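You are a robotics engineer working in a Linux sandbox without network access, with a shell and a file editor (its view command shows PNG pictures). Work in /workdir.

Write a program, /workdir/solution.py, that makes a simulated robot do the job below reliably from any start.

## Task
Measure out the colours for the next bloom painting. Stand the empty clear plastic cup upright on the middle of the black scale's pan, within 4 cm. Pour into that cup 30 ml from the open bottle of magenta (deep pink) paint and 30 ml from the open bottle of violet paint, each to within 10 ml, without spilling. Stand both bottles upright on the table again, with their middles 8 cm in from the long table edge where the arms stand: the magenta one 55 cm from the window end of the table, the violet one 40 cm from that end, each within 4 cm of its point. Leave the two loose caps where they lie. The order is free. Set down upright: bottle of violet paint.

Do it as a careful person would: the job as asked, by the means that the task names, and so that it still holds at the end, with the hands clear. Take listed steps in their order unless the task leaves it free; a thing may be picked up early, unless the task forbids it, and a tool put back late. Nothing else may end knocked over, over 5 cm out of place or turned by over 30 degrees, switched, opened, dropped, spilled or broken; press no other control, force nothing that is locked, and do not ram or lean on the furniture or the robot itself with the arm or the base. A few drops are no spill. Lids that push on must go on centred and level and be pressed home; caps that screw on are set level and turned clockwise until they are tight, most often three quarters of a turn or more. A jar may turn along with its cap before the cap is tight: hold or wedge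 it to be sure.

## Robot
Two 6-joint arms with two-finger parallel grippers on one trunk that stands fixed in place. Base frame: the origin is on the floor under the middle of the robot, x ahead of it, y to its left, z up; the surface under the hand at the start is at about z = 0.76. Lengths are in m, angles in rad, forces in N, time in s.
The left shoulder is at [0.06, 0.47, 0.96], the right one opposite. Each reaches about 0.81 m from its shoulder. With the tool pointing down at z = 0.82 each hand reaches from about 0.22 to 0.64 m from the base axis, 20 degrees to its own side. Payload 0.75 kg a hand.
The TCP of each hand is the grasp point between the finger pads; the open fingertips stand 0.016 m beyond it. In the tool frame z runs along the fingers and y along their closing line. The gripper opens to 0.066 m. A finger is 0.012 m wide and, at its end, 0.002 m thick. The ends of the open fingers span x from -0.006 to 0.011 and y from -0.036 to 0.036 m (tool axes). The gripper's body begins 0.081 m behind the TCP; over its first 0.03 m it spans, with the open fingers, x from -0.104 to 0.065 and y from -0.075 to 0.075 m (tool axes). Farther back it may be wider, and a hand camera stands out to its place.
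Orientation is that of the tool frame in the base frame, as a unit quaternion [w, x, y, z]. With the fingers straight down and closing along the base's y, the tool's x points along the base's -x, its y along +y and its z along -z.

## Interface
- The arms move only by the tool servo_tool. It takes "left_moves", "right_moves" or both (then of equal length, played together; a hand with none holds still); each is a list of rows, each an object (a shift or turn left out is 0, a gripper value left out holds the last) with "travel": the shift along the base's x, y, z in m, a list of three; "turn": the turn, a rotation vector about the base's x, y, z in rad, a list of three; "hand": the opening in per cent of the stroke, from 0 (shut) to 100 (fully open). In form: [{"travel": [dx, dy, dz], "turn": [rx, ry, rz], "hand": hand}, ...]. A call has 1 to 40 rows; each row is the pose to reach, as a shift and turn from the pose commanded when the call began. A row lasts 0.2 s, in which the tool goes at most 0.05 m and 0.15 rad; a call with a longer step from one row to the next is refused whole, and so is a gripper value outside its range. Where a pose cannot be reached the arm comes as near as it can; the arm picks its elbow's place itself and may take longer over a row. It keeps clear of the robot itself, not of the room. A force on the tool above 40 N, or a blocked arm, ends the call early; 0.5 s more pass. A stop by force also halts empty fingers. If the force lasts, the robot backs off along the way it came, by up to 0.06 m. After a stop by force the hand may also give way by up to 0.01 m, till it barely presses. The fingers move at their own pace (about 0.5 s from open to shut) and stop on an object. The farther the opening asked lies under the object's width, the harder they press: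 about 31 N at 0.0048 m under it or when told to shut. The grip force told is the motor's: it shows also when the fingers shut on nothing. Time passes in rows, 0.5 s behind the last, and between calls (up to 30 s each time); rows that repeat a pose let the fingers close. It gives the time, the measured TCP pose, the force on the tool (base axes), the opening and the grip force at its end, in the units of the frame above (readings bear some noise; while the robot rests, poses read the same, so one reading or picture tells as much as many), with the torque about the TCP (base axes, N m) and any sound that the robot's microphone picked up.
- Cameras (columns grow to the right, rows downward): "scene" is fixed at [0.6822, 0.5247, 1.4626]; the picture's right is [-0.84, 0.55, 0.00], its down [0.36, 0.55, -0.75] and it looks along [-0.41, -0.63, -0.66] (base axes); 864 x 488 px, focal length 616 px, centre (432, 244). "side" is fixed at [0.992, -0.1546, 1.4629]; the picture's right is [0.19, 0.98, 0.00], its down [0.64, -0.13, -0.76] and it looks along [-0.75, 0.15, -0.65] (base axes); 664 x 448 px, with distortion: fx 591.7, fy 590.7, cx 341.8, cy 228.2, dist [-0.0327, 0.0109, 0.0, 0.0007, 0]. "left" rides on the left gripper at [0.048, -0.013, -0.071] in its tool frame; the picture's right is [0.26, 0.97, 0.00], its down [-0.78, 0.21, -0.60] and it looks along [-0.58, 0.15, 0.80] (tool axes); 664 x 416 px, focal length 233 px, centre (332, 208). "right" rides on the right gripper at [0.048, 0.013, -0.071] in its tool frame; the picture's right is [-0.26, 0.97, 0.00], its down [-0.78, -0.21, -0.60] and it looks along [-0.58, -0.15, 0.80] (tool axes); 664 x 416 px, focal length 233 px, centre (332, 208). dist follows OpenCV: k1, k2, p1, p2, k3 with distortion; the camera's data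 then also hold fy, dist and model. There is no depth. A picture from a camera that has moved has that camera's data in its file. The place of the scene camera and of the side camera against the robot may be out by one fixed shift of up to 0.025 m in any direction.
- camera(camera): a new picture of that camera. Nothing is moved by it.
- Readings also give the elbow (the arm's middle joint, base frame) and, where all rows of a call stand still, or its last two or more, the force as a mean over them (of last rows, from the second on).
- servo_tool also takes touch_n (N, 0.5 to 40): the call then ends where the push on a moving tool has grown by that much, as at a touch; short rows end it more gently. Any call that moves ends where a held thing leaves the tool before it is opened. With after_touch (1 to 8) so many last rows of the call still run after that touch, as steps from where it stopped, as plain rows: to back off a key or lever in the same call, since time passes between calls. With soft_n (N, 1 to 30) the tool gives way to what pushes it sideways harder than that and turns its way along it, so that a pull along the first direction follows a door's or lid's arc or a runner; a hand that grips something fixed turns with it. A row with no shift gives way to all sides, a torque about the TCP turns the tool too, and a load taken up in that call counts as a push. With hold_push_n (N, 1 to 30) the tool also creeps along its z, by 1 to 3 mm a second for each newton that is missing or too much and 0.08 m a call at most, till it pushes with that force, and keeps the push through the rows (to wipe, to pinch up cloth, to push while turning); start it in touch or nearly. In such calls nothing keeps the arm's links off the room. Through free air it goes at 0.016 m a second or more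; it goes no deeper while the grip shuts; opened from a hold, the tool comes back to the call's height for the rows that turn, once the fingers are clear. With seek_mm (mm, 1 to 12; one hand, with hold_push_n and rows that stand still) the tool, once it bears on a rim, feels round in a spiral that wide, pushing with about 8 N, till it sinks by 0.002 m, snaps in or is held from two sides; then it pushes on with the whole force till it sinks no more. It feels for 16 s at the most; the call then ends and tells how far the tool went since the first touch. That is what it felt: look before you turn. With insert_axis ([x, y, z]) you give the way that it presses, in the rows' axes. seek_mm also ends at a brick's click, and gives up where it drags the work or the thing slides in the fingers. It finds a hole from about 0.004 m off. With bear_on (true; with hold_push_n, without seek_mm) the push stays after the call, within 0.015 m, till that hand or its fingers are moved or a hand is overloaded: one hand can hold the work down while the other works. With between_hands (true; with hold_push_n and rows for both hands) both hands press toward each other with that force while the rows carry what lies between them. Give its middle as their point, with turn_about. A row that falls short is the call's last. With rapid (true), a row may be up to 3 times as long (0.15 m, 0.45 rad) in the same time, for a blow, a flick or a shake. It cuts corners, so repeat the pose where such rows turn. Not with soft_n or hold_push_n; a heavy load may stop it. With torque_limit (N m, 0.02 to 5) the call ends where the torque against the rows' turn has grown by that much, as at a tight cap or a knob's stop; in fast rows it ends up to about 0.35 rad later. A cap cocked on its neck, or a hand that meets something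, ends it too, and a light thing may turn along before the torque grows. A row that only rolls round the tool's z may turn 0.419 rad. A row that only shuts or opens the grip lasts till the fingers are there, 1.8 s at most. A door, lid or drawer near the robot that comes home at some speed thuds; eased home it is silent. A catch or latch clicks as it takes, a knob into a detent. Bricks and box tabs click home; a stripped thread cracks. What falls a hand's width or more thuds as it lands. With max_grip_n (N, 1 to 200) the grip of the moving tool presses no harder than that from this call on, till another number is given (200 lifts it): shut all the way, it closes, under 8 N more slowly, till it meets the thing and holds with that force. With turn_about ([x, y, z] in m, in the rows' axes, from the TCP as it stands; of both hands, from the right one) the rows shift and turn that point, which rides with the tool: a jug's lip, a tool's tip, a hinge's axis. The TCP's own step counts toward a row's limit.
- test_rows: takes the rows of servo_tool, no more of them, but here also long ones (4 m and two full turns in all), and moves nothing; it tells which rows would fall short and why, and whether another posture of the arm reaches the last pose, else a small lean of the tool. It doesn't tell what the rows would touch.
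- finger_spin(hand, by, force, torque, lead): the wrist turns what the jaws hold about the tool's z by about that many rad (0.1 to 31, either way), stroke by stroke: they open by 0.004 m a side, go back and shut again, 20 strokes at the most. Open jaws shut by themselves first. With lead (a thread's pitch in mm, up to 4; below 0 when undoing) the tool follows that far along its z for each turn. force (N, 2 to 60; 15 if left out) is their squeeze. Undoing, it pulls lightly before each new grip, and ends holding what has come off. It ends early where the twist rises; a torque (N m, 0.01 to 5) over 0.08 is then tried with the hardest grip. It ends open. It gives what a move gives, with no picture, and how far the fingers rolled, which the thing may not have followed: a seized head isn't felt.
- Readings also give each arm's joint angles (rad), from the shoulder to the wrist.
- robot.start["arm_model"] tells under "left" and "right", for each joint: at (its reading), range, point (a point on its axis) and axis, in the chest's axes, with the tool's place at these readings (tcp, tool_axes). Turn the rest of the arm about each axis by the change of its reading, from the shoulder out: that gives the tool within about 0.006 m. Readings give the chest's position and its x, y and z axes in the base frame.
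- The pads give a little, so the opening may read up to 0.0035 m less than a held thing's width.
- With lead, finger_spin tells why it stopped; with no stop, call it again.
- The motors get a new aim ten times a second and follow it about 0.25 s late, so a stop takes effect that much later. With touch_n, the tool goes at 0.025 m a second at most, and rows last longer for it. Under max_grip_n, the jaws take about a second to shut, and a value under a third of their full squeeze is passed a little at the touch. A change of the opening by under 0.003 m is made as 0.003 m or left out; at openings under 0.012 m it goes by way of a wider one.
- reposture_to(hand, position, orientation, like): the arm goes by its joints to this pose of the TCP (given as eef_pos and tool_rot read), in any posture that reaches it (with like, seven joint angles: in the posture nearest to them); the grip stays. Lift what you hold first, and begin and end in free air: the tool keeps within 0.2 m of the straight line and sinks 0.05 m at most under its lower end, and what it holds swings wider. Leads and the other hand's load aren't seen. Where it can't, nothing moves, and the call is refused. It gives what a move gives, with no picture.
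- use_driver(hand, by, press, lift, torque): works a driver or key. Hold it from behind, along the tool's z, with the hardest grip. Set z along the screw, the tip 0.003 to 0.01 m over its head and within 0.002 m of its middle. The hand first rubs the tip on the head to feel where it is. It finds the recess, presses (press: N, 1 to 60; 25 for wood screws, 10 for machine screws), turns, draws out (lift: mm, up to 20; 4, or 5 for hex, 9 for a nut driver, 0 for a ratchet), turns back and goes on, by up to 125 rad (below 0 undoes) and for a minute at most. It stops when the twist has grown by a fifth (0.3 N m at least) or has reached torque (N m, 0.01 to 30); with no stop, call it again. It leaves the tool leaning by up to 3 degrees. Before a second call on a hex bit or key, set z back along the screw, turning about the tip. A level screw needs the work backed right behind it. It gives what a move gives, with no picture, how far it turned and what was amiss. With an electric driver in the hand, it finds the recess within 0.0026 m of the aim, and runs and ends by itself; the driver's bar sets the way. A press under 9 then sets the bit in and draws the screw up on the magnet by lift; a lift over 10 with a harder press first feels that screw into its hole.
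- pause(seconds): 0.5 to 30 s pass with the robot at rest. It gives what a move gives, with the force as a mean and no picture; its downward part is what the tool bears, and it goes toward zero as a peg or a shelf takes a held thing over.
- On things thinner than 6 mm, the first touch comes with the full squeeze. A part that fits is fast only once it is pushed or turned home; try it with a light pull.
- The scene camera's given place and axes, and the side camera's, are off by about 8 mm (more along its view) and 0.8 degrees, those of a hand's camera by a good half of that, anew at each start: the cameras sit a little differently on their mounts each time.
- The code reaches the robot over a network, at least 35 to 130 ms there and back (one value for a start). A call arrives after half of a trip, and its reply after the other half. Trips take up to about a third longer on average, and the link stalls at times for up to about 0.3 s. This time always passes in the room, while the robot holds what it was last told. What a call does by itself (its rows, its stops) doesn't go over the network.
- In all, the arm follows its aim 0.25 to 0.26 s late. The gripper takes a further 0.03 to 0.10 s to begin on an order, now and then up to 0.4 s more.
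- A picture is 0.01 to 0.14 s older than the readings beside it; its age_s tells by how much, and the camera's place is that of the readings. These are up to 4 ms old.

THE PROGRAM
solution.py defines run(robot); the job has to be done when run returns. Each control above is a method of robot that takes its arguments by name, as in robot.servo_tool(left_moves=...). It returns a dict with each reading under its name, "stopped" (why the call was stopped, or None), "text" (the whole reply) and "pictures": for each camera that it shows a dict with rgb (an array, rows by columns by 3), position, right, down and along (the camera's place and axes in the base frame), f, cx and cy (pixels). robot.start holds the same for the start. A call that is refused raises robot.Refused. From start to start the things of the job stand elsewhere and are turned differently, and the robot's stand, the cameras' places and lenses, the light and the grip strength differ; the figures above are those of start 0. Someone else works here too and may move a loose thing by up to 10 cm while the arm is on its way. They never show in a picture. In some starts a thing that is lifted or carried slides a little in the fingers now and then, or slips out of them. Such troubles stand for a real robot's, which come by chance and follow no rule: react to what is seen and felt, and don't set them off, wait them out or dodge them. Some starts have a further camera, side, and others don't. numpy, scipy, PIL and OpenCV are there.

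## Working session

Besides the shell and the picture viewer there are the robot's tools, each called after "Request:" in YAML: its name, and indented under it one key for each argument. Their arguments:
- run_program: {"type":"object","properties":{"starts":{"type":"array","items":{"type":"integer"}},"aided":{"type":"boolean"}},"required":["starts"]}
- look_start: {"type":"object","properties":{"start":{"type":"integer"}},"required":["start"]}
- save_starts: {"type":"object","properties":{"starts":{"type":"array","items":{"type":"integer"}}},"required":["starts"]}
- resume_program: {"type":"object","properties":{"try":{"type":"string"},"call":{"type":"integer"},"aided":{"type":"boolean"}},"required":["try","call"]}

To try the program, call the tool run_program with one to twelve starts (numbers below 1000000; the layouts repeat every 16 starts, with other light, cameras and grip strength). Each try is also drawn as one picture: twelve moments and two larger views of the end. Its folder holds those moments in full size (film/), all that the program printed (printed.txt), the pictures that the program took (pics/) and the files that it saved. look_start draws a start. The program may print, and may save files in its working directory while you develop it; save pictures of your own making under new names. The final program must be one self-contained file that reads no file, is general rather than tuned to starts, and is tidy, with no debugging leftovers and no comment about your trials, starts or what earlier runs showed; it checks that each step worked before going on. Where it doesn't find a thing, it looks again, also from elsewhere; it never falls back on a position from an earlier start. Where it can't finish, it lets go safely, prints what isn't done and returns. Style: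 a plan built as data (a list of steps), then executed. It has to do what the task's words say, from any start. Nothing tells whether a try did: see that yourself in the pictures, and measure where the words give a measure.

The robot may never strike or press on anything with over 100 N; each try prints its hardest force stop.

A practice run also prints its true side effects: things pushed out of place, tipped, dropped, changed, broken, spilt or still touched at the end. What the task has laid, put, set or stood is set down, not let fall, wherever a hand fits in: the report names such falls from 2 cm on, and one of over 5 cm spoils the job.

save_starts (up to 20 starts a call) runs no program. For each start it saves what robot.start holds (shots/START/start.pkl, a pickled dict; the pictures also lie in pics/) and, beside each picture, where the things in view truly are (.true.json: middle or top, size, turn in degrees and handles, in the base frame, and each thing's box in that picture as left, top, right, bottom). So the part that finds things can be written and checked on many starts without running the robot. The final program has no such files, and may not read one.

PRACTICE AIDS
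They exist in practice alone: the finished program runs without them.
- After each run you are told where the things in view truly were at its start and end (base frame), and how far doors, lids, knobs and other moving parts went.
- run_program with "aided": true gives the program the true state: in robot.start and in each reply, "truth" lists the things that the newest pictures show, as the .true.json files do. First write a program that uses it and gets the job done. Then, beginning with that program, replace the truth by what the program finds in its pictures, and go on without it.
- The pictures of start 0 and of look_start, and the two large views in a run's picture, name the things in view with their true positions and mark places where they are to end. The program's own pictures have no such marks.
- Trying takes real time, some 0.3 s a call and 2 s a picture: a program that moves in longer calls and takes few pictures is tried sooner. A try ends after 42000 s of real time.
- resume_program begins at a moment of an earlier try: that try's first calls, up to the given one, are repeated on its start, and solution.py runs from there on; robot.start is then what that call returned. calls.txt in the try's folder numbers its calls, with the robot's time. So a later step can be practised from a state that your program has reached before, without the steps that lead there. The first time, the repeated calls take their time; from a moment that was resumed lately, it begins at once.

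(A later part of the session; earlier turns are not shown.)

```bash
cd /workdir; cat src/p5.py; cat dev/wrap.py
```

```text
# ---------------------------------------------------------------- the steps

# Holds are tool poses in the thing's frame, each with a cost. Bend is the side to which the wrist is bent.
# The hand looks from each standoff, and from the last it must be lined up to within slack before it closes in.
Grip = namedtuple("Grip", "holds bend opening force widths standoffs slack lift")
CUP_WALL = Pose(np.array([0.032, 0, 0.055]), about(1, math.radians(8)) @ pointing(math.pi / 2, math.pi / 2))
CUP_GRIP = Grip([(CUP_WALL, 0), (Pose(CUP_WALL.p, CUP_WALL.R @ about(2, math.pi)), 0)],
                1, 60, 10, (0.0012, 0.012), (0.1, 0.07, 0.045), (0.01, 0.008, 0.014), 0.085)
BOTTLE_GRIP = Grip([(Pose(np.array([0, 0, 0.07]), pointing(0, math.radians(pitch))), cost) for pitch, cost in ((26, 0), (34, 0.5), (42, 2))],
                   -1, 100, 200, (0.04, 0.056), (0.095, 0.07, 0.045), (0.008, 0.004, 0.008), 0.09)
GRIPS = {"cup": CUP_GRIP, **{paint: BOTTLE_GRIP for paint in PAINTS}}
IN_FINGERS = {"cup": 0.4, **{paint: 0.22 for paint in PAINTS}}      # least score of a thing between the fingers
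ROUNDS = 8
SPINS = np.radians(np.arange(0, 360, 7.5))
LOOKOUTS = [(0.28, 0.21, 1.1, 88), (0.3, 0.34, 1.08, 80), (0.34, 0.13, 1.1, 75)]      # x, y to the arm's own side, z, pitch

MOUTH = np.array([0, 0, BOTTLE_HEIGHT])
MOUTH_OVER_RIM, MOUTH_SHORT = 0.055, 0.006           # where the mouth of a level bottle is held, from the middle of the rim
POISED, FIRST_TILT, LAST_TILT = np.radians([45, 66, 118])
ROLL_STEP, ROLL_BACK = math.radians(1.7), 0.39


def spun(pose, spins):
    """The pose turned about the vertical through its own origin by each of the angles."""
    return Pose(np.broadcast_to(pose.p, np.shape(spins) + (3,)), about(2, spins) @ pose.R)


def backed(pose, distance):
    return Pose(pose.p - distance * pose.R[..., 2], pose.R)


def rolled(pose, angle):
    return Pose(pose.p, pose.R @ about(2, angle))


def righted(pose):
    """The least turn that brings the pose's z upright, applied to its axes."""
    axis = np.cross(pose.R[:, 2], UP)
    return turn(unit(axis) * math.atan2(np.linalg.norm(axis), pose.R[2, 2])) @ pose.R


def holds_load(arm):
    return arm.load is not None and GRIPS[arm.load].widths[0] < arm.opening < GRIPS[arm.load].widths[1]


def tilt_of(pose):
    return math.acos(np.clip(pose.R[2, 2], -1, 1))


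class Job:
    """What is known and done so far, and the steps that a plan can name."""

    def __init__(self, robot):
        self.robot, self.readings = robot, dict(robot.start)
        self.arms = {hand: Arm(robot, hand, self.readings) for hand in SIDE}
        self.eyes = Eyes(robot, self.arms)
        self.where = self.eyes.where
        self.poured, self.weight_before = dict.fromkeys(PAINTS, 0), {}
        self.taken_from, self.lookout = {}, 0

    def room(self, arm, without=(), floor=CLUTTER):
        """What an arm has to keep clear of."""
        sizes = {"cup": (CUP_RIM, CUP_HEIGHT), **{paint: (BOTTLE_RADIUS, BOTTLE_HEIGHT) for paint in PAINTS}}
        posts = [[*self.where[name].p[:2], radius, self.where[name].p[2] + height] for name, (radius, height) in sizes.items()
                 if name in self.where and name not in without and not self.eyes.is_held(name)]
        other = self.other(arm)
        spheres = other.spheres()
        if other.load:
            spheres = np.vstack([spheres, moved_spheres(chain(other.pose, other.grasp), LOAD_SPHERES[other.load])])
        wall = self.eyes.corner.p[1] + 0.04 if self.eyes.corner else -1.0
        return Room(TABLE_Z + floor, wall, np.vstack([ROBOT_POSTS] + posts), spheres)

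    def other(self, arm):
        return self.arms["left" if arm.hand == "right" else "right"]

    def holder(self, name):
        return next(arm for arm in self.arms.values() if arm.load == name)

    def travel(self, arm, target, opening):
        for joints in swing_way(arm, target, self.room(arm)):
            arm.swing(joints, opening)

    def retire(self, arm):
        x, y, z, pitch = LOOKOUTS[self.lookout % len(LOOKOUTS)]
        target = backward(arm.hand, Pose(np.array([x, -SIDE[arm.hand] * y, z]), pointing(0, math.radians(pitch))), 1)
        if np.abs(arm.joints - target).max() > 0.1 or arm.opening < 0.9 * FULL_OPENING:
            self.travel(arm, target, 100)

    def goal(self, name):
        """Where a thing is to stand; a bottle leaves a finger's breadth to the scale."""
        if name == "cup":
            return standing(*placed(self.where["scale"], PAN))
        spot = placed(self.eyes.corner, [FROM_EDGE, FROM_END[name], 0])
        spots = spot + grid(ticks(0.015, 0.003), ticks(0.015, 0.003), [0])
        crowding = [max(self.eyes.inside_scale(standing(*p)) + BOTTLE_RADIUS + 0.03, 0) for p in spots]
        return standing(*spots[np.argmin(2 * np.array(crowding) + np.linalg.norm(spots - spot, axis=1))])

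    def in_place(self, name):
        return np.linalg.norm((self.where[name].p - self.goal(name).p)[:2]) < PLACE_TOLERANCE

    # Looking round

    def survey(self):
        """Finds the things and the table's corner, from other lookouts if need be."""
        names = missing = ["scale", "magenta", "violet", "cup", "edge"]
        if not self.eyes.mount:
            for hand in SIDE:
                self.eyes.view(hand)
        for _ in LOOKOUTS:
            for arm in self.arms.values():
                self.retire(arm)
            views = [self.eyes.view(camera) for camera in self.eyes.fixed + list(SIDE)]
            unseen = self.eyes.locate(names, views)
            missing = [name for name in missing if name in unseen]
            if not self.eyes.corner and "edge" not in unseen and "scale" not in unseen:
                self.eyes.measure_table(views)
            if self.eyes.corner and set(missing) <= {"edge"}:
                return
            self.lookout += 1
        raise Trouble("cannot see the " + (", ".join(missing) or "window end of the table"))

    # Taking and setting down

    def stances(self, arm, name, place, hold, spins):
        """The strain of having the hand on a thing at this place, backed off from it and lifted, for each spin."""
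        grip = GRIPS[name]
        at = chain(spun(place, spins), hold)
        poses = [at, backed(at, grip.standoffs[0] / 2), backed(at, grip.standoffs[0]), shifted(at, UP * grip.lift)]
        room = self.room(arm, [name], LOW_THINGS if name != "cup" else 0)._replace(spheres=np.zeros((0, 4)))
        opening = FULL_OPENING * grip.opening / 100
        return np.mean([strain(margins(arm.hand, backward(arm.hand, pose, grip.bend), room, opening)) for pose in poses], axis=0)

    def choose_hold(self, name):
        """The arm and the hold with which a thing is best taken, and later set down."""
        choices = []
        for arm in self.arms.values():
            for hold, cost in GRIPS[name].holds:
                taking = self.stances(arm, name, self.where[name], hold, SPINS)
                setting = self.stances(arm, name, self.goal(name), hold, SPINS)
                joints = [backward(arm.hand, chain(spun(place, SPINS), hold), GRIPS[name].bend) for place in (self.where[name], self.goal(name))]
                turning = np.nan_to_num(np.abs(joints[0][:, None] - joints[1])[..., 3:].sum(-1))
                costs = cost + taking + (setting + 0.2 * turning).min(1) + 0.1 * np.nan_to_num(np.abs(joints[0][:, 3::2]).sum(1))
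                choices.append((costs.min(), arm, chain(standing(0, 0, 0, SPINS[costs.argmin()]), hold)))
        cost, arm, hold = min(choices, key=lambda choice: choice[0])
        if cost >= 25:
            raise Trouble(f"no hand can get at the {name}")
        return arm, hold

    def pick(self, name):
        grip, (arm, hold) = GRIPS[name], self.choose_hold(name)
        self.retire(self.other(arm))
        self.travel(arm, backward(arm.hand, backed(chain(self.where[name], hold), grip.standoffs[0]), grip.bend), grip.opening)
        self.close_in(arm, name, hold)
        arm.load, self.taken_from[name] = name, self.where[name]
        arm.grip(0, grip.force)
        self.check_hold(arm)
        arm.line(shifted(arm.pose, UP * grip.lift))
        self.check_hold(arm)

    def close_in(self, arm, name, hold):
        """Brings the open fingers round a thing, steering by the hand's own camera."""
        grip, thing = GRIPS[name], self.where[name]
        for standoff, nearer in zip(grip.standoffs, grip.standoffs[1:] + (0,)):
            for _ in range(5):
                seen = self.eyes.seen_ahead(arm, name, thing)
                if seen is None:
                    raise Trouble(f"the {name} is not where it was")
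                thing = chain(arm.pose, seen)
                if (np.abs(backed(chain(seen, hold), standoff).p) < (0.025 if nearer else grip.slack)).all():
                    break
                arm.reach(backed(chain(thing, hold), standoff))
            else:
                raise Trouble(f"the hand does not line up with the {name}")
            arm.reach(backed(chain(thing, hold), nearer))
        score, grasp = between_fingers(self.eyes.view(arm.hand), name, inverse(hold), 0.012)
        if score < IN_FINGERS[name]:
            raise Trouble(f"the {name} is not between the fingers")
        aside = (grasp.p - inverse(hold).p) * [0, 1, 0]
        if abs(aside[1]) > grip.slack[1]:
            arm.reach(shifted(arm.pose, arm.pose.R @ aside))
        arm.grasp = shifted(grasp, -aside)

    def check_hold(self, arm):
        """Makes sure that the load is still held, and notes how it lies between the fingers now."""
        if not holds_load(arm):
            raise Trouble(f"the {arm.load} is not held")
        view = self.eyes.view(arm.hand)
        score, grasp = between_fingers(view, arm.load, arm.grasp, 0)
        if score >= IN_FINGERS[arm.load]:
            arm.grasp = grasp
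        return view

    def sight_load(self, arm, names=()):
        """The load's true pose, and which of the names are not to be seen."""
        own, views = self.check_hold(arm), self.onlookers(arm)
        if arm.load == "cup":
            unseen = self.eyes.locate(["scale"], [own] + views)
            self.where["cup"] = chain(self.eyes.true_tool(own), arm.grasp)
        else:
            self.where[arm.load] = chain(arm.pose, arm.grasp)
            unseen = self.eyes.locate(["scale", *names, arm.load], views)
        return self.where[arm.load], unseen

    def onlookers(self, arm):
        return [self.eyes.view(camera) for camera in self.eyes.fixed + [self.other(arm).hand]]

    @staticmethod
    def shift_load(arm, now, wanted):
        """Moves the hand so that its load, now truly at one pose, comes to the other."""
        arm.reach(chain(chain(wanted, inverse(now)), arm.pose))

    def place(self, name):
        self.set_down(self.holder(name), lambda: self.goal(name))

    def set_down(self, arm, spot):
        """Stands the load on the place that spot gives; it is asked anew after every look."""
        name, grip, hold = arm.load, GRIPS[arm.load], inverse(arm.grasp)
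        self.retire(self.other(arm))
        costs = self.stances(arm, name, spot(), hold, SPINS)
        targets = chain(spun(shifted(spot(), UP * grip.lift), SPINS), hold)
        costs += 0.2 * np.nan_to_num(np.abs(backward(arm.hand, targets, grip.bend) - arm.joints)[:, 3:].sum(1))
        if costs.min() >= 25 or not self.eyes.has_room(name, spot()):
            raise Trouble(f"there is no room to set the {name} down")
        arm.follow(carry_way(arm, Pose(targets.p[costs.argmin()], targets.R[costs.argmin()]), self.room(arm)), 0.6)
        now, _ = self.sight_load(arm)
        for _ in range(3):
            self.shift_load(arm, now, Pose(spot().p + UP * 0.028, righted(now)))
            now, _ = self.sight_load(arm)
            if np.linalg.norm((now.p - spot().p)[:2]) < 0.009 and tilt_of(now) < (0.07 if name in PAINTS else 0.15):
                break
        arm.touch_down(now.p[2] - spot().p[2])
        self.where[name] = standing(*now.p[:2], spot().p[2])
        self.release(arm)

    @staticmethod
    def release(arm):
        grip, arm.load = GRIPS[arm.load], None
        arm.grip(grip.opening)
        arm.line(backed(arm.pose, grip.standoffs[0]))

    def recover(self):
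        """Frees the hands after a step has failed: a load is set down, an empty hand draws back."""
        self.lookout += 1
        for arm in self.arms.values():
            name = arm.load
            for spot in (lambda: self.goal(name), lambda: self.taken_from[name]):
                with contextlib.suppress(Trouble):
                    arm.call(self.robot.pause, seconds=1)
                    if holds_load(arm):
                        arm.line(shifted(arm.pose, UP * 0.02))
                        self.set_down(arm, spot)
            if not holds_load(arm) and arm.pose.p[2] < TABLE_Z + 0.19:
                with contextlib.suppress(Trouble):
                    arm.load = None
                    arm.grip(GRIPS[name].opening if name else 100 * arm.opening / FULL_OPENING)
                    arm.line(backed(arm.pose, 0.06))

    # Pouring

    def pouring_pose(self, grasp, axes, roll):
        """The tool's pose, before it rolls, from which that roll brings the mouth over the cup."""
        level = axes @ about(2, roll)
        way = unit((level @ grasp.R[:, 2]) * [1, 1, 0])
        mouth = self.where["cup"].p + UP * (CUP_HEIGHT + MOUTH_OVER_RIM) - MOUTH_SHORT * way
        return Pose(mouth - level @ placed(grasp, MOUTH), axes)

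    @staticmethod
    def roll_for(grasp, axes, sense, tilt):
        """The roll from these axes, in that sense, at which the bottle is tipped that far."""
        rolls = sense * np.radians(np.arange(0, 150))
        return np.interp(tilt, np.maximum.accumulate(np.arccos((axes @ about(2, rolls) @ grasp.R)[:, 2, 2])), rolls)

    def choose_pour(self, arm):
        """The axes and the sense of roll for the pour, and the joint angles from which the other hand watches."""
        room, choices = self.room(arm, floor=LOW_THINGS)._replace(spheres=np.zeros((0, 4))), []
        for yaw, pitch, sense in grid(SPINS, np.radians([10, 17]), [-1, 1]):
            axes = pointing(yaw, pitch)
            rolls = self.roll_for(arm.grasp, axes, sense, np.array([POISED, FIRST_TILT, math.pi / 2, LAST_TILT]))
            joints = backward(arm.hand, rolled(self.pouring_pose(arm.grasp, axes, rolls[2]), rolls), -1)
            if np.abs(np.diff(joints, axis=0)).max() < 1:
                cost = strain(margins(arm.hand, joints, room, arm.opening)).mean() + (sense == SIDE[arm.hand])
                choices.append((cost + 0.1 * np.abs(joints[0] - arm.joints)[3:].sum(), axes, sense, joints))
        for cost, axes, sense, joints in sorted(choices, key=lambda choice: choice[0])[:8]:
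            watch = self.choose_watch(arm, joints) if cost < 25 else None
            if watch is not None:
                return axes, sense, watch
        raise Trouble(f"there is no way to pour the {arm.load} and watch the scale")

    def choose_watch(self, pourer, postures):
        """Joint angles at which the other hand's camera sees the display, the cup and the bottle."""
        arm, scale, random, count = self.other(pourer), self.where["scale"], np.random.default_rng(self.lookout), 12000
        bottles = chain(forward(pourer.hand, postures), pourer.grasp)
        level = Pose(bottles.p[2], bottles.R[2])
        display = placed(scale, DISPLAY + grid([-0.013, 0.013], [-0.031, 0.031], [0]))
        cup = placed(self.where["cup"], rings([(CUP_FOOT, 0), (CUP_RIM, CUP_HEIGHT)])[::12])
        bottle = placed(level, [[0, 0, z] for z in (BOTTLE_HEIGHT, 0.13, 0.11, 0.04, 0.01)])
        points = np.vstack([display, cup, bottle, placed(scale, grid([-0.1, 0.1], [-0.08, 0.08], [PAN[2]]))])
        weights = np.repeat([2, 0.5, 1, 0.4], [4, 6, 5, 4])

        focus = (display.mean(0) + 2 * bottle[0]) / 3
        bearing, rise, reach, twist = random.uniform([0, 0.35, 0.2, 0], [2 * math.pi, 1.2, 0.36, 2 * math.pi], (count, 4)).T
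        toward = about(2, bearing) @ about(1, rise) @ WRIST_TO_TOOL @ about(2, twist)
        axes = toward @ about(0, random.uniform(-0.7, -0.1, count)) @ about(1, random.uniform(-0.6, 0.6, count))
        camera = Pose(focus - reach[:, None] * toward[..., 2], axes)
        mount = self.eyes.camera_in_tool(arm.hand)
        joints = backward(arm.hand, chain(camera, inverse(mount)), 1)

        lens = View(arm.hand, self.robot.start["pictures"][arm.hand])
        lens.pose = standing(0, 0, 0)
        pixels = lens.project((points - camera.p[:, None]) @ camera.R)
        clear = np.minimum(pixels, lens.size - pixels).min(-1)
        for hull in both_fingers(FINGER_HULL, 0):
            clear = np.minimum(clear, -depth_inside(convex_outline(lens.project(placed(inverse(mount), hull))), pixels))
        fair = np.flatnonzero((clear[:, :4].min(1) > 25) & (joints > JOINT_LOW).all(1) & (joints < JOINT_HIGH).all(1))
        eyes, joints, clear = camera.p[fair], joints[fair], clear[fair]

        hands = arm_spheres(pourer.hand, postures[[0, 2]], pourer.opening).reshape(-1, 4)
        loads = moved_spheres(bottles, LOAD_SPHERES[pourer.load]).reshape(-1, 4)
        standers = [moved_spheres(self.where[name], LOAD_SPHERES[name]) for name in PAINTS if name != pourer.load]
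        open_view = sight_gaps(eyes, points, np.vstack([hands[len(hands) // 2:]] + standers))
        open_view[:, :4] = sight_gaps(eyes, display, np.vstack([hands, loads, moved_spheres(self.where["cup"], LOAD_SPHERES["cup"])] + standers))
        unseen = (1 - np.clip(clear / 40, 0, 1) * np.clip(open_view / 0.02 + 0.2, 0, 1)) @ weights
        sight = eyes - display.mean(0)
        coarseness = (sight ** 2).sum(1) / np.maximum(sight[:, 2], 0.01)
        room = self.room(arm)._replace(spheres=np.vstack([hands, loads]) + [0, 0, 0, 0.02])
        costs = unseen + 6 * coarseness + strain(margins(arm.hand, joints, room, 0)) + 0.15 * np.abs(joints - arm.joints).sum(1)
        costs += 100 * (open_view[:, :4].min(1) < 0.008)
        return joints[costs.argmin()] if costs.min(initial=100) < 100 else None

    def pour(self, name):
        arm = self.holder(name)
        self.check_cup(arm)
        axes, sense, watch = self.choose_pour(arm)
        self.travel(self.other(arm), watch, 0)
        self.check_cup(arm)
        self.check_hold(arm)

        def stance(tilt):
            pose = self.pouring_pose(arm.grasp, axes, self.roll_for(arm.grasp, axes, sense, math.pi / 2))
            return rolled(pose, self.roll_for(arm.grasp, axes, sense, tilt))

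        arm.follow(carry_way(arm, shifted(stance(POISED), UP * 0.03), self.room(arm)), 0.6)
        poised = arm.pose
        try:
            for tries in range(6):
                now, unseen = self.sight_load(arm, ["cup"])
                if unseen or not self.in_place("cup"):
                    raise Trouble("cannot see the bottle over the cup on the pan")
                wanted = chain(stance(FIRST_TILT), arm.grasp)
                if np.linalg.norm(placed(wanted, MOUTH) - placed(now, MOUTH)) < 0.007 + 0.001 * tries:
                    return self.dose(arm, sense, tilt_of(now))
                self.shift_load(arm, now, wanted)
            raise Trouble("the bottle does not come to rest over the cup")
        finally:
            if holds_load(arm):
                arm.line(poised)

    def check_cup(self, arm):
        if self.eyes.locate(["scale", "cup"], self.onlookers(arm)) or not self.in_place("cup"):
            raise Trouble("the cup is not on the middle of the pan")

    def dose(self, arm, sense, tilt):
        """Lets paint run till the scale shows the dose, and tops up if it settles short of that."""
        paint, gauge = arm.load, Gauge(self.eyes, self.eyes.fixed + [self.other(arm).hand])
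        grams = gauge.steady_grams()
        before = self.weight_before.setdefault(paint, grams)
        for _ in range(3):
            self.poured[paint] = grams - before
            if self.is_dosed(paint) or tilt > LAST_TILT - ROLL_BACK:
                break
            try:
                tilt = self.trickle(arm, sense, tilt, gauge, [grams], before + DOSE) - ROLL_BACK
            finally:
                arm.roll(-sense * ROLL_BACK)
            arm.call(self.robot.pause, seconds=2)
            grams = gauge.steady_grams()
        self.poured[paint] = grams - before
        if not self.is_dosed(paint):
            raise Trouble(f"only {self.poured[paint]} g of {paint} came out")

    @staticmethod
    def trickle(arm, sense, tilt, gauge, weights, target):
        """Tips the bottle a step farther whenever the flow flags, till the paint under way will make up the target."""
        since_step = 0
        while weights[-1] + min(weights[-1] - weights[-5:][0], 5) < target:
            patience = 8 if weights[-1] > weights[0] else 1
            if since_step >= patience and weights[-1] - weights[-patience] < 2:
                if tilt > LAST_TILT:
                    break
                arm.roll(sense * ROLL_STEP)
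                tilt, since_step = tilt + ROLL_STEP, 0
            weights.append(gauge.grams())
            since_step += 1
            if weights[-1] < weights[0] - 2 or not holds_load(arm):
                raise Trouble("the cup or the bottle is gone")
        return tilt

    def is_dosed(self, paint):
        return self.poured[paint] >= DOSE - SHORTFALL


# ------------------------------------------------------------------ the plan

def make_plan(job):
    """The steps that are still to be done."""
    plan = []
    if not job.in_place("cup"):
        plan += [("pick", "cup"), ("place", "cup")]
    for paint in PAINTS:
        if not job.is_dosed(paint):
            plan += [("pick", paint), ("pour", paint), ("place", paint)]
        elif not job.in_place(paint):
            plan += [("pick", paint), ("place", paint)]
    return plan


def run(robot):
    job, plan = Job(robot), [("find", "things")]
    for _ in range(ROUNDS):
        try:
            job.survey()
            plan = make_plan(job)
            if not plan:
                print("Done:", ", ".join(f"{grams} g of {paint}" for paint, grams in job.poured.items()), "in the cup.")
                return
            while plan:
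                action, name = plan[0]
                getattr(job, action)(name)
                plan.pop(0)
        except Trouble as trouble:
            print(f"Trouble: {trouble}.")
            job.recover()
    for arm in job.arms.values():
        with contextlib.suppress(Trouble):
            job.retire(arm)
    print("Not done:", ", ".join(f"{action} the {name}" for action, name in plan) or "the last check")


# ======================= DEV ONLY =======================
import pickle, time as _time, traceback
np.set_printoptions(suppress=True, linewidth=200, precision=3)
_OUT = open('dev.txt', 'w'); _print = print
def print(*a):
    _print(*a, file=_OUT, flush=True)
    if isinstance(a[0], str) and a[0].startswith(('Trouble', 'Done', 'Not done', 'end', 'Trace', 'flow')): _print(f"#{_S['n']}", *a)
_N = {'cup': 'mixing cup', 'scale': 'paint scale', 'violet': 'bottle of violet paint', 'magenta': 'bottle of magenta paint'}
_TRUTH, _LOG, _S = {}, [], {'t': 0, 'n': 0}
def _true(name):
    t = _TRUTH.get(_N.get(name))
    return None if t is None else t
def _centre(name, pose):
    return placed(pose, [0, 0, {'cup': CUP_HEIGHT, 'scale': 0.018}.get(name, BOTTLE_HEIGHT) / 2])
def _err(name, pose):
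    t = _true(name)
    if t is None: return f'{name} {_centre(name, pose).round(3)} t{math.degrees(tilt_of(pose)):.0f}'
    return f"{name} err{((_centre(name, pose) - t['centre']) * 1e3).round().astype(int)} t{math.degrees(tilt_of(pose)):.0f}/{t.get('tilt')}"
class _Robot:
    def __init__(s, r):
        s.r, s.start, s.Refused = r, r.start, r.Refused
        for t in r.start.get('truth', []): _TRUTH[t['name']] = t
    def __getattr__(s, k):
        f = getattr(s.r, k)
        def g(**a):
            _S['n'] += 1
            c0 = _time.process_time(); reply = f(**a)
            for t in reply.get('truth') or []: _TRUTH[t['name']] = t
            _S['t'] = reply.get('time_s', _S['t'])
            _LOG.append((_S['n'], k, c0, {x: y for x, y in a.items() if 'moves' not in x}, {x: y for x, y in reply.items() if x not in ('pictures', 'text')}))
            if reply.get('stopped') or 'out of reach' in reply['text']: print('   !!', _S['n'], k, reply['text'][:300])
            return reply
        return g
def _hook(cls, name, after=None, before=None):
    f = getattr(cls, name)
    def g(*a, **k):
        if before: before(*a, **k)
        r = f(*a, **k)
        if after: after(r, *a, **k)
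        return r
    setattr(cls, name, g)
for _m in ('survey', 'pick', 'place', 'pour'):
    _hook(Job, _m, before=lambda j, n=None, _m=_m: print(f"#{_S['n']} t={_S['t']:.0f} {_m} {n}"))
_hook(Eyes, 'locate', lambda r, e, names, views, *a, **k: print(f"  #{_S['n']} loc", '; '.join(_err(n, e.where[n]) for n in names if n not in r and n != 'edge'), 'UNSEEN ' + str(r) if r else ''))
_hook(Eyes, 'measure_table', lambda r, e, v: print('  corner', e.corner and (e.corner.p.round(3), round(math.degrees(math.atan2(e.corner.R[1, 0], e.corner.R[0, 0])), 1))))
_hook(Eyes, 'seen_ahead', lambda r, e, a, n, x: print(f"  #{_S['n']} ahead", a.hand, n, r and ((r.p * 1e3).round().astype(int), _err(n, chain(a.pose, r)))))
_bf = between_fingers
def between_fingers(v, n, g, play):
    sc, p = _bf(v, n, g, play); d = chain(p, inverse(g)); t = _true(n) or {}
    print(f"  #{_S['n']} fingers {n} {sc:.2f}", (d.p * 1e3).round().astype(int), round(math.degrees(turn_vector(d.R)[1])), 'open', v.opening, t.get('foot_top_z'), t.get('tilt'))
    return sc, p
_tr = Job.trickle
def _trickle(arm, sense, tilt, gauge, weights, target):
    t0 = _S['t']; roll = arm.roll
    def r(a): roll(a); marks.append((len(weights), round(math.degrees(tilt + ROLL_STEP * (len(marks) + 1)))))
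    marks = []; arm.roll = r
    try: return _tr(arm, sense, tilt, gauge, weights, target)
    finally:
        del arm.roll; k = next((i for i, w in enumerate(weights) if w > weights[0]), len(weights) - 1); m = dict(marks)
        print('  weights', gauge.camera, ' '.join((f'[{m[i]}]' if i in m else '') + str(w) for i, w in enumerate(weights) if i >= k - 1))
Job.trickle = staticmethod(_trickle)
_rd = read_display
def read_display(v, s):
    m = _rd(v, s); _LOG.append((_S['n'], 'ocr', int(m.argmax()), float(m.max()), float(np.sort(m)[-2]))); return m
_hook(Gauge, 'steady_grams', lambda r, g: print(f"  #{_S['n']} steady", r, _LOG[-1][3:]))
_hook(Arm, 'follow', lambda r, a, path, *x, **k: _LOG.append((_S['n'], 'follow', a.hand, a.load, a.goal.copy(), a.order.copy(), a.joints, a.lead.copy(), a.trim.copy())))
_hook(Arm, 'reach', lambda r, a, t, *x, **k: print(f"  #{_S['n']} reach miss", ((a.pose.p - t.p) * 1e3).round().astype(int), round(math.degrees(distance_and_angle(a.pose, t)[1]), 1)))
_hook(Arm, 'touch_down', lambda r, a, h: print(f"  #{_S['n']} touched", round(h, 3), _true(a.load) and (_true(a.load)['foot_top_z'], _true(a.load)['tilt'])))
_hook(Eyes, 'view', lambda v, e, c: _LOG.append((_S['n'], 'view', c, dict(pose=tuple(v.pose), tool=v.tool and tuple(v.tool), blockers=v.blockers, covers=v.covers, where={k: tuple(p) for k, p in e.where.items()}, held={h: (a.load, a.grasp and tuple(a.grasp)) for h, a in e.arms.items()}))))
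_run = run
def run(robot):
    try:
        _run(_Robot(robot))
    except Exception:
        print('Trace ' + traceback.format_exc()[-500:])
    print(f"end #{_S['n']} t={_S['t']:.0f} cpu={_time.process_time():.0f}")
    pickle.dump(_LOG, open('log.pkl', 'wb'))
```

Request:
run_program:
  starts: [1,2,4,7,8,9]
  aided: true

```text
start 1: the program ran to its end; ended at 231 s after 394 calls; force stops 0; side effects: none; picture: runs/012_start1/film.png
truly, at the start (base frame, m): mixing cup middle [0.371, 0.276, 0.796], turned -84.0 degrees; paint scale pan top [0.428, 0.109, 0.778], turned -90.0 degrees; bottle of magenta paint middle [0.42, 0.384, 0.834], turned -99.0 degrees; front of the table top [0.39, -0.17, 0.76], turned -90.0 degrees; bottle of violet paint middle [0.446, -0.071, 0.834], turned -151.0 degrees; lid middle [0.35, 0.4, 0.769], turned -90.0 degrees; paint scale tare button middle [0.324, 0.054, 0.779], slid to -0.0 (shut 0.0, open 0.002); paint scale middle [0.41, 0.109, 0.769], turned -90.0 degrees; lid middle [0.35, -0.35, 0.769], turned -90.0 degrees; spirit level middle [0.535, -0.271, 0.786], turned -90.0 degrees
truly, at the end (base frame, m): mixing cup middle [0.427, 0.111, 0.814], turned -81.0 degrees; paint scale pan top [0.428, 0.109, 0.778], turned -90.0 degrees; bottle of magenta paint middle [0.343, -0.093, 0.834], turned -134.0 degrees; front of the table top [0.39, -0.17, 0.76], turned -90.0 degrees; bottle of violet paint middle [0.341, -0.234, 0.834], turned -139.0 degrees; paint scale tare button middle [0.324, 0.054, 0.779], slid to -0.0 (shut 0.0, open 0.002); lid middle [0.35, -0.35, 0.769], turned -90.0 degrees; paint scale middle [0.41, 0.109, 0.769], turned -90.0 degrees; lid middle [0.35, 0.4,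 0.769], turned -90.0 degrees; spirit level middle [0.535, -0.271, 0.786], turned -90.0 degrees
truly, parts that move: paint scale tare button slides from 0 (shut) to 2 (open) mm: -0 at the start, -0 to -0 on the way, -0 at the end; dial turns from 0 (shut) to 355 (open) degrees: 0 at the start, 0 to 0 on the way, 0 at the end; medium pump slides from 0 (shut) to 13 (open) mm: -0 at the start, -0 to -0 on the way, -0 at the end; paint tray turns from 0 (shut) to 360 (open) degrees: 0 at the start, 0 to 0 on the way, 0 at the end
#394 Done: 33 g of violet, 32 g of magenta in the cup.
#394 end #394 t=230 cpu=21

start 2: the program ran to its end; ended at 229 s after 348 calls; force stops 0; side effects: none; picture: runs/012_start2/film.png
truly, at the start (base frame, m): mixing cup middle [0.438, 0.222, 0.796], turned -170.0 degrees; paint scale pan top [0.407, 0.07, 0.778], turned -90.0 degrees; bottle of magenta paint middle [0.263, 0.259, 0.834], turned 25.0 degrees; front of the table top [0.34, -0.17, 0.76], turned -90.0 degrees; bottle of violet paint middle [0.432, -0.181, 0.834], turned -27.0 degrees; paint scale tare button middle [0.303, 0.015, 0.779], slid to -0.0 (shut 0.0, open 0.002); paint scale middle [0.389, 0.07, 0.769], turned -90.0 degrees; lid middle [0.3, 0.4, 0.769], turned -90.0 degrees; lid middle [0.3, -0.35, 0.769], turned -90.0 degrees
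truly, at the end (base frame, m): mixing cup middle [0.406, 0.07, 0.814], turned -178.0 degrees; paint scale pan top [0.407, 0.07, 0.778], turned -90.0 degrees; bottle of magenta paint middle [0.292, -0.096, 0.834], turned 38.0 degrees; front of the table top [0.34, -0.17, 0.76], turned -90.0 degrees; bottle of violet paint middle [0.29, -0.238, 0.834], turned -24.0 degrees; lid middle [0.3, -0.35, 0.769], turned -90.0 degrees; paint scale middle [0.389, 0.07, 0.769], turned -90.0 degrees; paint scale tare button middle [0.303, 0.015, 0.779], slid to -0.0 (shut 0.0, open 0.002); lid middle [0.3, 0.4, 0.769], turned -90.0 degrees; spirit level middle [0.514, -0.31, 0.786], turned -90.0 degrees
truly, parts that move: paint scale tare button slides from 0 (shut) to 2 (open) mm: -0 at the start, -0 to -0 on the way, -0 at the end; dial turns from 0 (shut) to 355 (open) degrees: 0 at the start, 0 to 0 on the way, 0 at the end; blower switch slides from 0 (shut) to 14 (open) mm: 0 at the start, 0 to 0 on the way, 0 at the end; medium pump slides from 0 (shut) to 13 (open) mm: -0 at the start, -0 to -0 on the way, -0 at the end; gas knob of the torch turns from 0 (shut) to 90 (open) degrees: 0 at the start, 0 to 0 on the way, 0 at the end; spray cleaner trigger turns from 0 (shut) to 20 (open) degrees: -0 at the start, -0 to -0 on the way, -0 at the end; paint tray turns from 0 (shut) to 360 (open) degrees: 0 at the start, 0 to 0 on the way, 0 at the end
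#348 Done: 32 g of violet, 32 g of magenta in the cup.
#348 end #348 t=229 cpu=20

start 4: the program ran to its end; ended at 233 s after 312 calls; force stops 0; side effects: none; picture: runs/012_start4/film.png
truly, at the start (base frame, m): mixing cup middle [0.438, 0.212, 0.796], turned 96.0 degrees; paint scale pan top [0.333, 0.07, 0.778], turned -90.0 degrees; bottle of magenta paint middle [0.352, 0.333, 0.834], turned -67.0 degrees; front of the table top [0.34, -0.17, 0.76], turned -90.0 degrees; bottle of violet paint middle [0.367, -0.23, 0.834], turned 59.0 degrees; paint scale middle [0.315, 0.07, 0.769], turned -90.0 degrees; paint scale tare button middle [0.229, 0.015, 0.779], slid to -0.0 (shut 0.0, open 0.002); lid middle [0.3, 0.4, 0.769], turned -90.0 degrees; lid middle [0.3, -0.35, 0.769], turned -90.0 degrees; spirit level middle [0.44, -0.31, 0.786], turned -90.0 degrees
truly, at the end (base frame, m): mixing cup middle [0.327, 0.074, 0.814], turned 66.0 degrees; paint scale pan top [0.333, 0.07, 0.778], turned -90.0 degrees; bottle of magenta paint middle [0.297, -0.093, 0.834], turned -102.0 degrees; front of the table top [0.34, -0.17, 0.76], turned -90.0 degrees; bottle of violet paint middle [0.288, -0.234, 0.834], turned 66.0 degrees; lid middle [0.3, -0.35, 0.769], turned -90.0 degrees; paint scale middle [0.315, 0.07, 0.769], turned -90.0 degrees; spirit level middle [0.44, -0.31, 0.786], turned -90.0 degrees; paint scale tare button middle [0.229, 0.015, 0.779], slid to -0.0 (shut 0.0, open 0.002); lid middle [0.3, 0.4, 0.769], turned -90.0 degrees
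truly, parts that move: paint scale tare button slides from 0 (shut) to 2 (open) mm: -0 at the start, -0 to -0 on the way, -0 at the end; paint tray turns from 0 (shut) to 360 (open) degrees: 0 at the start, 0 to 0 on the way, 0 at the end; medium pump slides from 0 (shut) to 13 (open) mm: -0 at the start, -0 to -0 on the way, -0 at the end; dial turns from 0 (shut) to 355 (open) degrees: 0 at the start, 0 to 0 on the way, 0 at the end; blower switch slides from 0 (shut) to 14 (open) mm: 0 at the start, 0 to 0 on the way, 0 at the end; gas knob of the torch turns from 0 (shut) to 90 (open) degrees: 0 at the start, 0 to 0 on the way, 0 at the end
#312 Done: 32 g of violet, 33 g of magenta in the cup.
#312 end #312 t=232 cpu=18

start 7: the program ran to its end; ended at 220 s after 380 calls; force stops 0; side effects: none; picture: runs/012_start7/film.png
truly, at the start (base frame, m): mixing cup middle [0.513, 0.265, 0.796], turned -173.0 degrees; paint scale pan top [0.428, 0.127, 0.778], turned -90.0 degrees; bottle of magenta paint middle [0.445, 0.38, 0.834], turned 115.0 degrees; front of the table top [0.39, -0.17, 0.76], turned -90.0 degrees; bottle of violet paint middle [0.413, -0.137, 0.834], turned -178.0 degrees; paint scale tare button middle [0.324, 0.072, 0.779], slid to -0.0 (shut 0.0, open 0.002); paint scale middle [0.41, 0.127, 0.769], turned -90.0 degrees; lid middle [0.35, 0.4, 0.769], turned -90.0 degrees; lid middle [0.35, -0.35, 0.769], turned -90.0 degrees; spirit level middle [0.535, -0.253, 0.786], turned -90.0 degrees
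truly, at the end (base frame, m): mixing cup middle [0.427, 0.127, 0.814], turned 173.0 degrees; paint scale pan top [0.428, 0.127, 0.778], turned -90.0 degrees; bottle of magenta paint middle [0.343, -0.093, 0.834], turned 63.0 degrees; front of the table top [0.39, -0.17, 0.76], turned -90.0 degrees; bottle of violet paint middle [0.339, -0.232, 0.834], turned 127.0 degrees; paint scale tare button middle [0.324, 0.072, 0.779], slid to -0.0 (shut 0.0, open 0.002); paint scale middle [0.41, 0.127, 0.769], turned -90.0 degrees; lid middle [0.35, -0.35, 0.769], turned -90.0 degrees; lid middle [0.35, 0.4, 0.769], turned -90.0 degrees; spirit level middle [0.535, -0.253, 0.786], turned -90.0 degrees
truly, parts that move: paint scale tare button slides from 0 (shut) to 2 (open) mm: -0 at the start, -0 to -0 on the way, -0 at the end; paint tray turns from 0 (shut) to 360 (open) degrees: 0 at the start, 0 to 0 on the way, 0 at the end; dial turns from 0 (shut) to 355 (open) degrees: 0 at the start, 0 to 0 on the way, 0 at the end; medium pump slides from 0 (shut) to 13 (open) mm: -0 at the start, -0 to -0 on the way, -0 at the end; blower switch slides from 0 (shut) to 14 (open) mm: 0 at the start, 0 to 0 on the way, 0 at the end
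#380 Done: 33 g of violet, 35 g of magenta in the cup.
#380 end #380 t=220 cpu=20

start 8: the program ran to its end; ended at 221 s after 357 calls; force stops 0; side effects: none; picture: runs/012_start8/film.png
truly, at the start (base frame, m): mixing cup middle [0.515, 0.292, 0.796], turned -6.0 degrees; paint scale pan top [0.428, 0.113, 0.778], turned -90.0 degrees; bottle of magenta paint middle [0.289, 0.314, 0.834], turned 158.0 degrees; front of the table top [0.39, -0.17, 0.76], turned -90.0 degrees; bottle of violet paint middle [0.455, -0.126, 0.834], turned -8.0 degrees; paint scale tare button middle [0.324, 0.058, 0.779], slid to -0.0 (shut 0.0, open 0.002); paint scale middle [0.41, 0.113, 0.769], turned -90.0 degrees; spirit level middle [0.535, -0.267, 0.786], turned -90.0 degrees; lid middle [0.35, -0.35, 0.769], turned -90.0 degrees; lid middle [0.35, 0.4, 0.769], turned -90.0 degrees; sponge middle [0.66, -0.21, 0.776]
truly, at the end (base frame, m): mixing cup middle [0.435, 0.109, 0.814], turned -43.0 degrees; paint scale pan top [0.428, 0.113, 0.778], turned -90.0 degrees; bottle of magenta paint middle [0.338, -0.095, 0.834], turned 142.0 degrees; front of the table top [0.39, -0.17, 0.76], turned -90.0 degrees; bottle of violet paint middle [0.334, -0.234, 0.834], turned -55.0 degrees; paint scale tare button middle [0.324, 0.058, 0.779], slid to -0.0 (shut 0.0, open 0.002); paint scale middle [0.41, 0.113, 0.769], turned -90.0 degrees; lid middle [0.35, -0.35, 0.769], turned -90.0 degrees; lid middle [0.35, 0.4, 0.769], turned -90.0 degrees; spirit level middle [0.535, -0.267, 0.786], turned -90.0 degrees
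truly, parts that move: paint scale tare button slides from 0 (shut) to 2 (open) mm: -0 at the start, -0 to -0 on the way, -0 at the end; paint tray turns from 0 (shut) to 360 (open) degrees: 0 at the start, 0 to 0 on the way, 0 at the end; dial turns from 0 (shut) to 355 (open) degrees: 0 at the start, 0 to 0 on the way, 0 at the end; blower switch slides from 0 (shut) to 14 (open) mm: 0 at the start, 0 to 0 on the way, 0 at the end; medium pump slides from 0 (shut) to 13 (open) mm: -0 at the start, -0 to -0 on the way, -0 at the end
#357 Done: 37 g of violet, 35 g of magenta in the cup.
#357 end #357 t=220 cpu=20

start 9: the program ran to its end; ended at 239 s after 357 calls; force stops 0; side effects: none; picture: runs/012_start9/film.png
truly, at the start (base frame, m): mixing cup middle [0.494, 0.313, 0.796], turned 14.0 degrees; paint scale pan top [0.428, 0.11, 0.778], turned -90.0 degrees; bottle of magenta paint middle [0.352, 0.32, 0.834], turned 96.0 degrees; front of the table top [0.39, -0.17, 0.76], turned -90.0 degrees; bottle of violet paint middle [0.45, -0.166, 0.834], turned 128.0 degrees; paint scale tare button middle [0.324, 0.055, 0.779], slid to -0.0 (shut 0.0, open 0.002); paint scale middle [0.41, 0.11, 0.769], turned -90.0 degrees; lid middle [0.35, 0.4, 0.769], turned -90.0 degrees; spirit level middle [0.535, -0.27, 0.786], turned -90.0 degrees; lid middle [0.35, -0.35, 0.769], turned -90.0 degrees; sponge middle [0.66, -0.21, 0.776]
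truly, at the end (base frame, m): mixing cup middle [0.424, 0.111, 0.814], turned 1.0 degrees; paint scale pan top [0.428, 0.11, 0.778], turned -90.0 degrees; bottle of magenta paint middle [0.334, -0.09, 0.834], turned 84.0 degrees; front of the table top [0.39, -0.17, 0.76], turned -90.0 degrees; bottle of violet paint middle [0.335, -0.235, 0.834], turned 159.0 degrees; paint scale tare button middle [0.324, 0.055, 0.779], slid to -0.0 (shut 0.0, open 0.002); lid middle [0.35, -0.35, 0.769], turned -90.0 degrees; paint scale middle [0.41, 0.11, 0.769], turned -90.0 degrees; lid middle [0.35, 0.4, 0.769], turned -90.0 degrees; spirit level middle [0.535, -0.27, 0.786], turned -90.0 degrees
truly, parts that move: paint scale tare button slides from 0 (shut) to 2 (open) mm: -0 at the start, -0 to -0 on the way, -0 at the end; paint tray turns from 0 (shut) to 360 (open) degrees: 0 at the start, 0 to 0 on the way, 0 at the end; dial turns from 0 (shut) to 355 (open) degrees: 0 at the start, 0 to 0 on the way, 0 at the end; medium pump slides from 0 (shut) to 13 (open) mm: -0 at the start, -0 to -0 on the way, -0 at the end; blower switch slides from 0 (shut) to 14 (open) mm: 0 at the start, 0 to 0 on the way, 0 at the end
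#357 Done: 32 g of violet, 32 g of magenta in the cup.
#357 end #357 t=239 cpu=19
```

```bash
cd /workdir; for s in 1 2 4 7 8 9; do echo "== $s"; grep -E "weights|steady|touched|Trouble|!!" runs/012_start$s/dev.txt | cut -c1-260; done
```

```text
== 1
  #38 touched 0.028 ([0.777, 0.851], 1)
  #85 steady 7 (0.9530643224716187, 0.8794001340866089)
  weights left [95]7 [96]13 14 14 15 16 16 17 18 18 19 19 20 20 21 21 22 22 23 23 23 24 24 24 25 25 25 26 26 26 26 27 27 27 28 28 28 29 29 29 29 30 30 30 30 [98]33 33 33 33 34 34 34 34 [100]37
  #181 steady 40 (0.9332348108291626, 0.9014885425567627)
  #200 touched 0.024 ([0.76, 0.908], 0)
  #252 steady 40 (0.9675321578979492, 0.9312710165977478)
  weights right [90]40 [92]42 42 42 43 43 43 44 44 44 45 45 45 45 46 46 47 47 47 48 48 48 49 49 49 49 50 50 50 50 [94]53 53 54 54 54 55 55 55 56 56 56 56 57 57 57 58 58 58 59 59 59 60 60 60 60 61 61 61 61 [95]64 64 65 65 65 66 66 67 67 68 68 68 69 69 69 70 70 
  #366 steady 72 (0.9723415374755859, 0.8994475603103638)
  #385 touched 0.025 ([0.76, 0.909], 1)
== 2
  #40 touched 0.031 ([0.778, 0.85], 1)
  #82 steady 7 (0.9576284885406494, 0.8766970634460449)
  weights scene [94]7 [96]14 15 17 18 19 20 21 23 24 25 25 26 27 27 28 29 29 30 30 31 31 32 32 33 33 34 34 35 35 36 36 36 37 37 37 38
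  #157 steady 39 (0.9455503225326538, 0.9047116041183472)
  #175 touched 0.025 ([0.76, 0.908], 0)
  #218 steady 39 (0.9655871391296387, 0.9132184982299805)
  weights right [89]39 [91]42 43 43 44 45 45 46 46 47 47 48 49 49 49 50 50 51 51 52 52 53 53 53 54 54 54 55 55 56 56 56 57 57 57 58 58 58 58 59 59 59 60 60 60 60 61 61 61 61 [92]63 64 64 64 65 65 65 66 66 67 67 67 68 68 68 69 69 69 70
  #320 steady 71 (0.9500898122787476, 0.875947117805481)
  #339 touched 0.032 ([0.76, 0.908], 0)
== 4
  #40 touched 0.028 ([0.777, 0.851], 1)
  #86 steady 7 (0.9578574299812317, 0.8748503923416138)
  weights left [93]7 [95]17 19 20 22 23 24 25 26 27 27 28 29 30 31 31 32 33 33 34 35 35 36 37
  #148 steady 39 (0.9488127827644348, 0.902145504951477)
  #166 touched 0.026 ([0.76, 0.908], 0)
  #209 steady 39 (0.9346738457679749, 0.8962202072143555)
  weights right [101]39 [103]51 53 54 55 56 57 59 59 60 61 62 63 64 65 65 66 67 67 68 68 69 70
  #278 steady 72 (0.9395034313201904, 0.8638261556625366)
  #303 touched 0.036 ([0.76, 0.909], 2)
== 7
  #40 touched 0.028 ([0.777, 0.853], 3)
  #82 steady 7 (0.9522168636322021, 0.8688149452209473)
  weights left [93]7 [95]9 10 11 12 13 13 14 14 15 15 16 16 17 17 18 18 19 19 19 20 20 21 21 21 22 22 23 23 23 24 24 24 24 25 25 25 26 26 27 27 27 27 28 28 28 28 [97]32 32 33 33 34 34 34 35 35 35 36 36 36 37 37 37 38
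  #185 steady 40 (0.9364528656005859, 0.903449535369873)
  #203 touched 0.026 ([0.76, 0.908], 0)
  #248 steady 40 (0.958015501499176, 0.9264703989028931)
  weights right [91]40 [93]43 44 44 45 45 46 46 47 47 48 48 49 49 49 50 50 50 51 51 51 52 52 52 52 53 53 53 54 54 54 55 55 55 55 56 56 56 56 [95]59 60 60 61 61 62 62 63 63 63 64 64 64 65 65 65 66 66 67 67 67 67 68 68 68 68 [96]72
  #352 steady 75 (0.947034478187561, 0.9212180376052856)
  #371 touched 0.029 ([0.76, 0.908], 0)
== 8
  #38 touched 0.029 ([0.778, 0.851], 1)
  #87 steady 7 (0.9559396505355835, 0.8504429459571838)
  weights left [90]7 [92]16 17 18 19 19 20 21 21 22 22 23 24 24 25 25 26 26 26 27 27 28 28 29 29 29 30 30 30 31 31 32 32 32 32 33 33 34 34 34 34 35 35 35 36 36 36 37 37 37 37 37 [93]40
  #175 steady 44 (0.9286049604415894, 0.8140166401863098)
  #192 touched 0.024 ([0.76, 0.908], 0)
  #240 steady 44 (0.949546217918396, 0.8283443450927734)
  weights right [92]44 [94]51 51 52 53 53 54 54 55 56 56 57 57 58 58 59 59 60 60 61 61 62 62 63 63 63 64 64 64 65 65 65 66 66 67 67 67 68 68 68 69 69 69 70 70 70 70 71 71 71 71 [96]75
  #329 steady 79 (0.9669708013534546, 0.9176523089408875)
  #348 touched 0.034 ([0.76, 0.908], 0)
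== 9
  #39 touched 0.025 ([0.777, 0.852], 2)
  #81 steady 7 (0.9627320170402527, 0.8931469917297363)
  weights left [90]7 [91]13 14 15 16 18 19 20 21 22 22 23 24 24 25 26 26 27 27 28 29 29 30 30 31 31 31 32 32 33 33 33 34 35 35 36 36 36 36 37 37 37 38
  #158 steady 39 (0.9622557759284973, 0.9207326173782349)
  #175 touched 0.027 ([0.76, 0.908], 0)
  #218 steady 39 (0.9748798608779907, 0.9240660667419434)
  weights right [87]39 [88]41 41 42 42 43 43 44 44 45 45 45 46 46 47 47 48 48 48 49 49 49 50 50 50 51 51 51 52 52 53 53 53 53 54 54 54 55 55 55 55 56 56 56 56 [90]58 58 58 59 59 60 60 61 61 61 62 62 62 63 63 63 63 64 64 64 65 65 65 66 66 66 67 67 67 67 68 68 6
  #330 steady 71 (0.9518452286720276, 0.8922735452651978)
  #348 touched 0.028 ([0.76, 0.908], 0)
```

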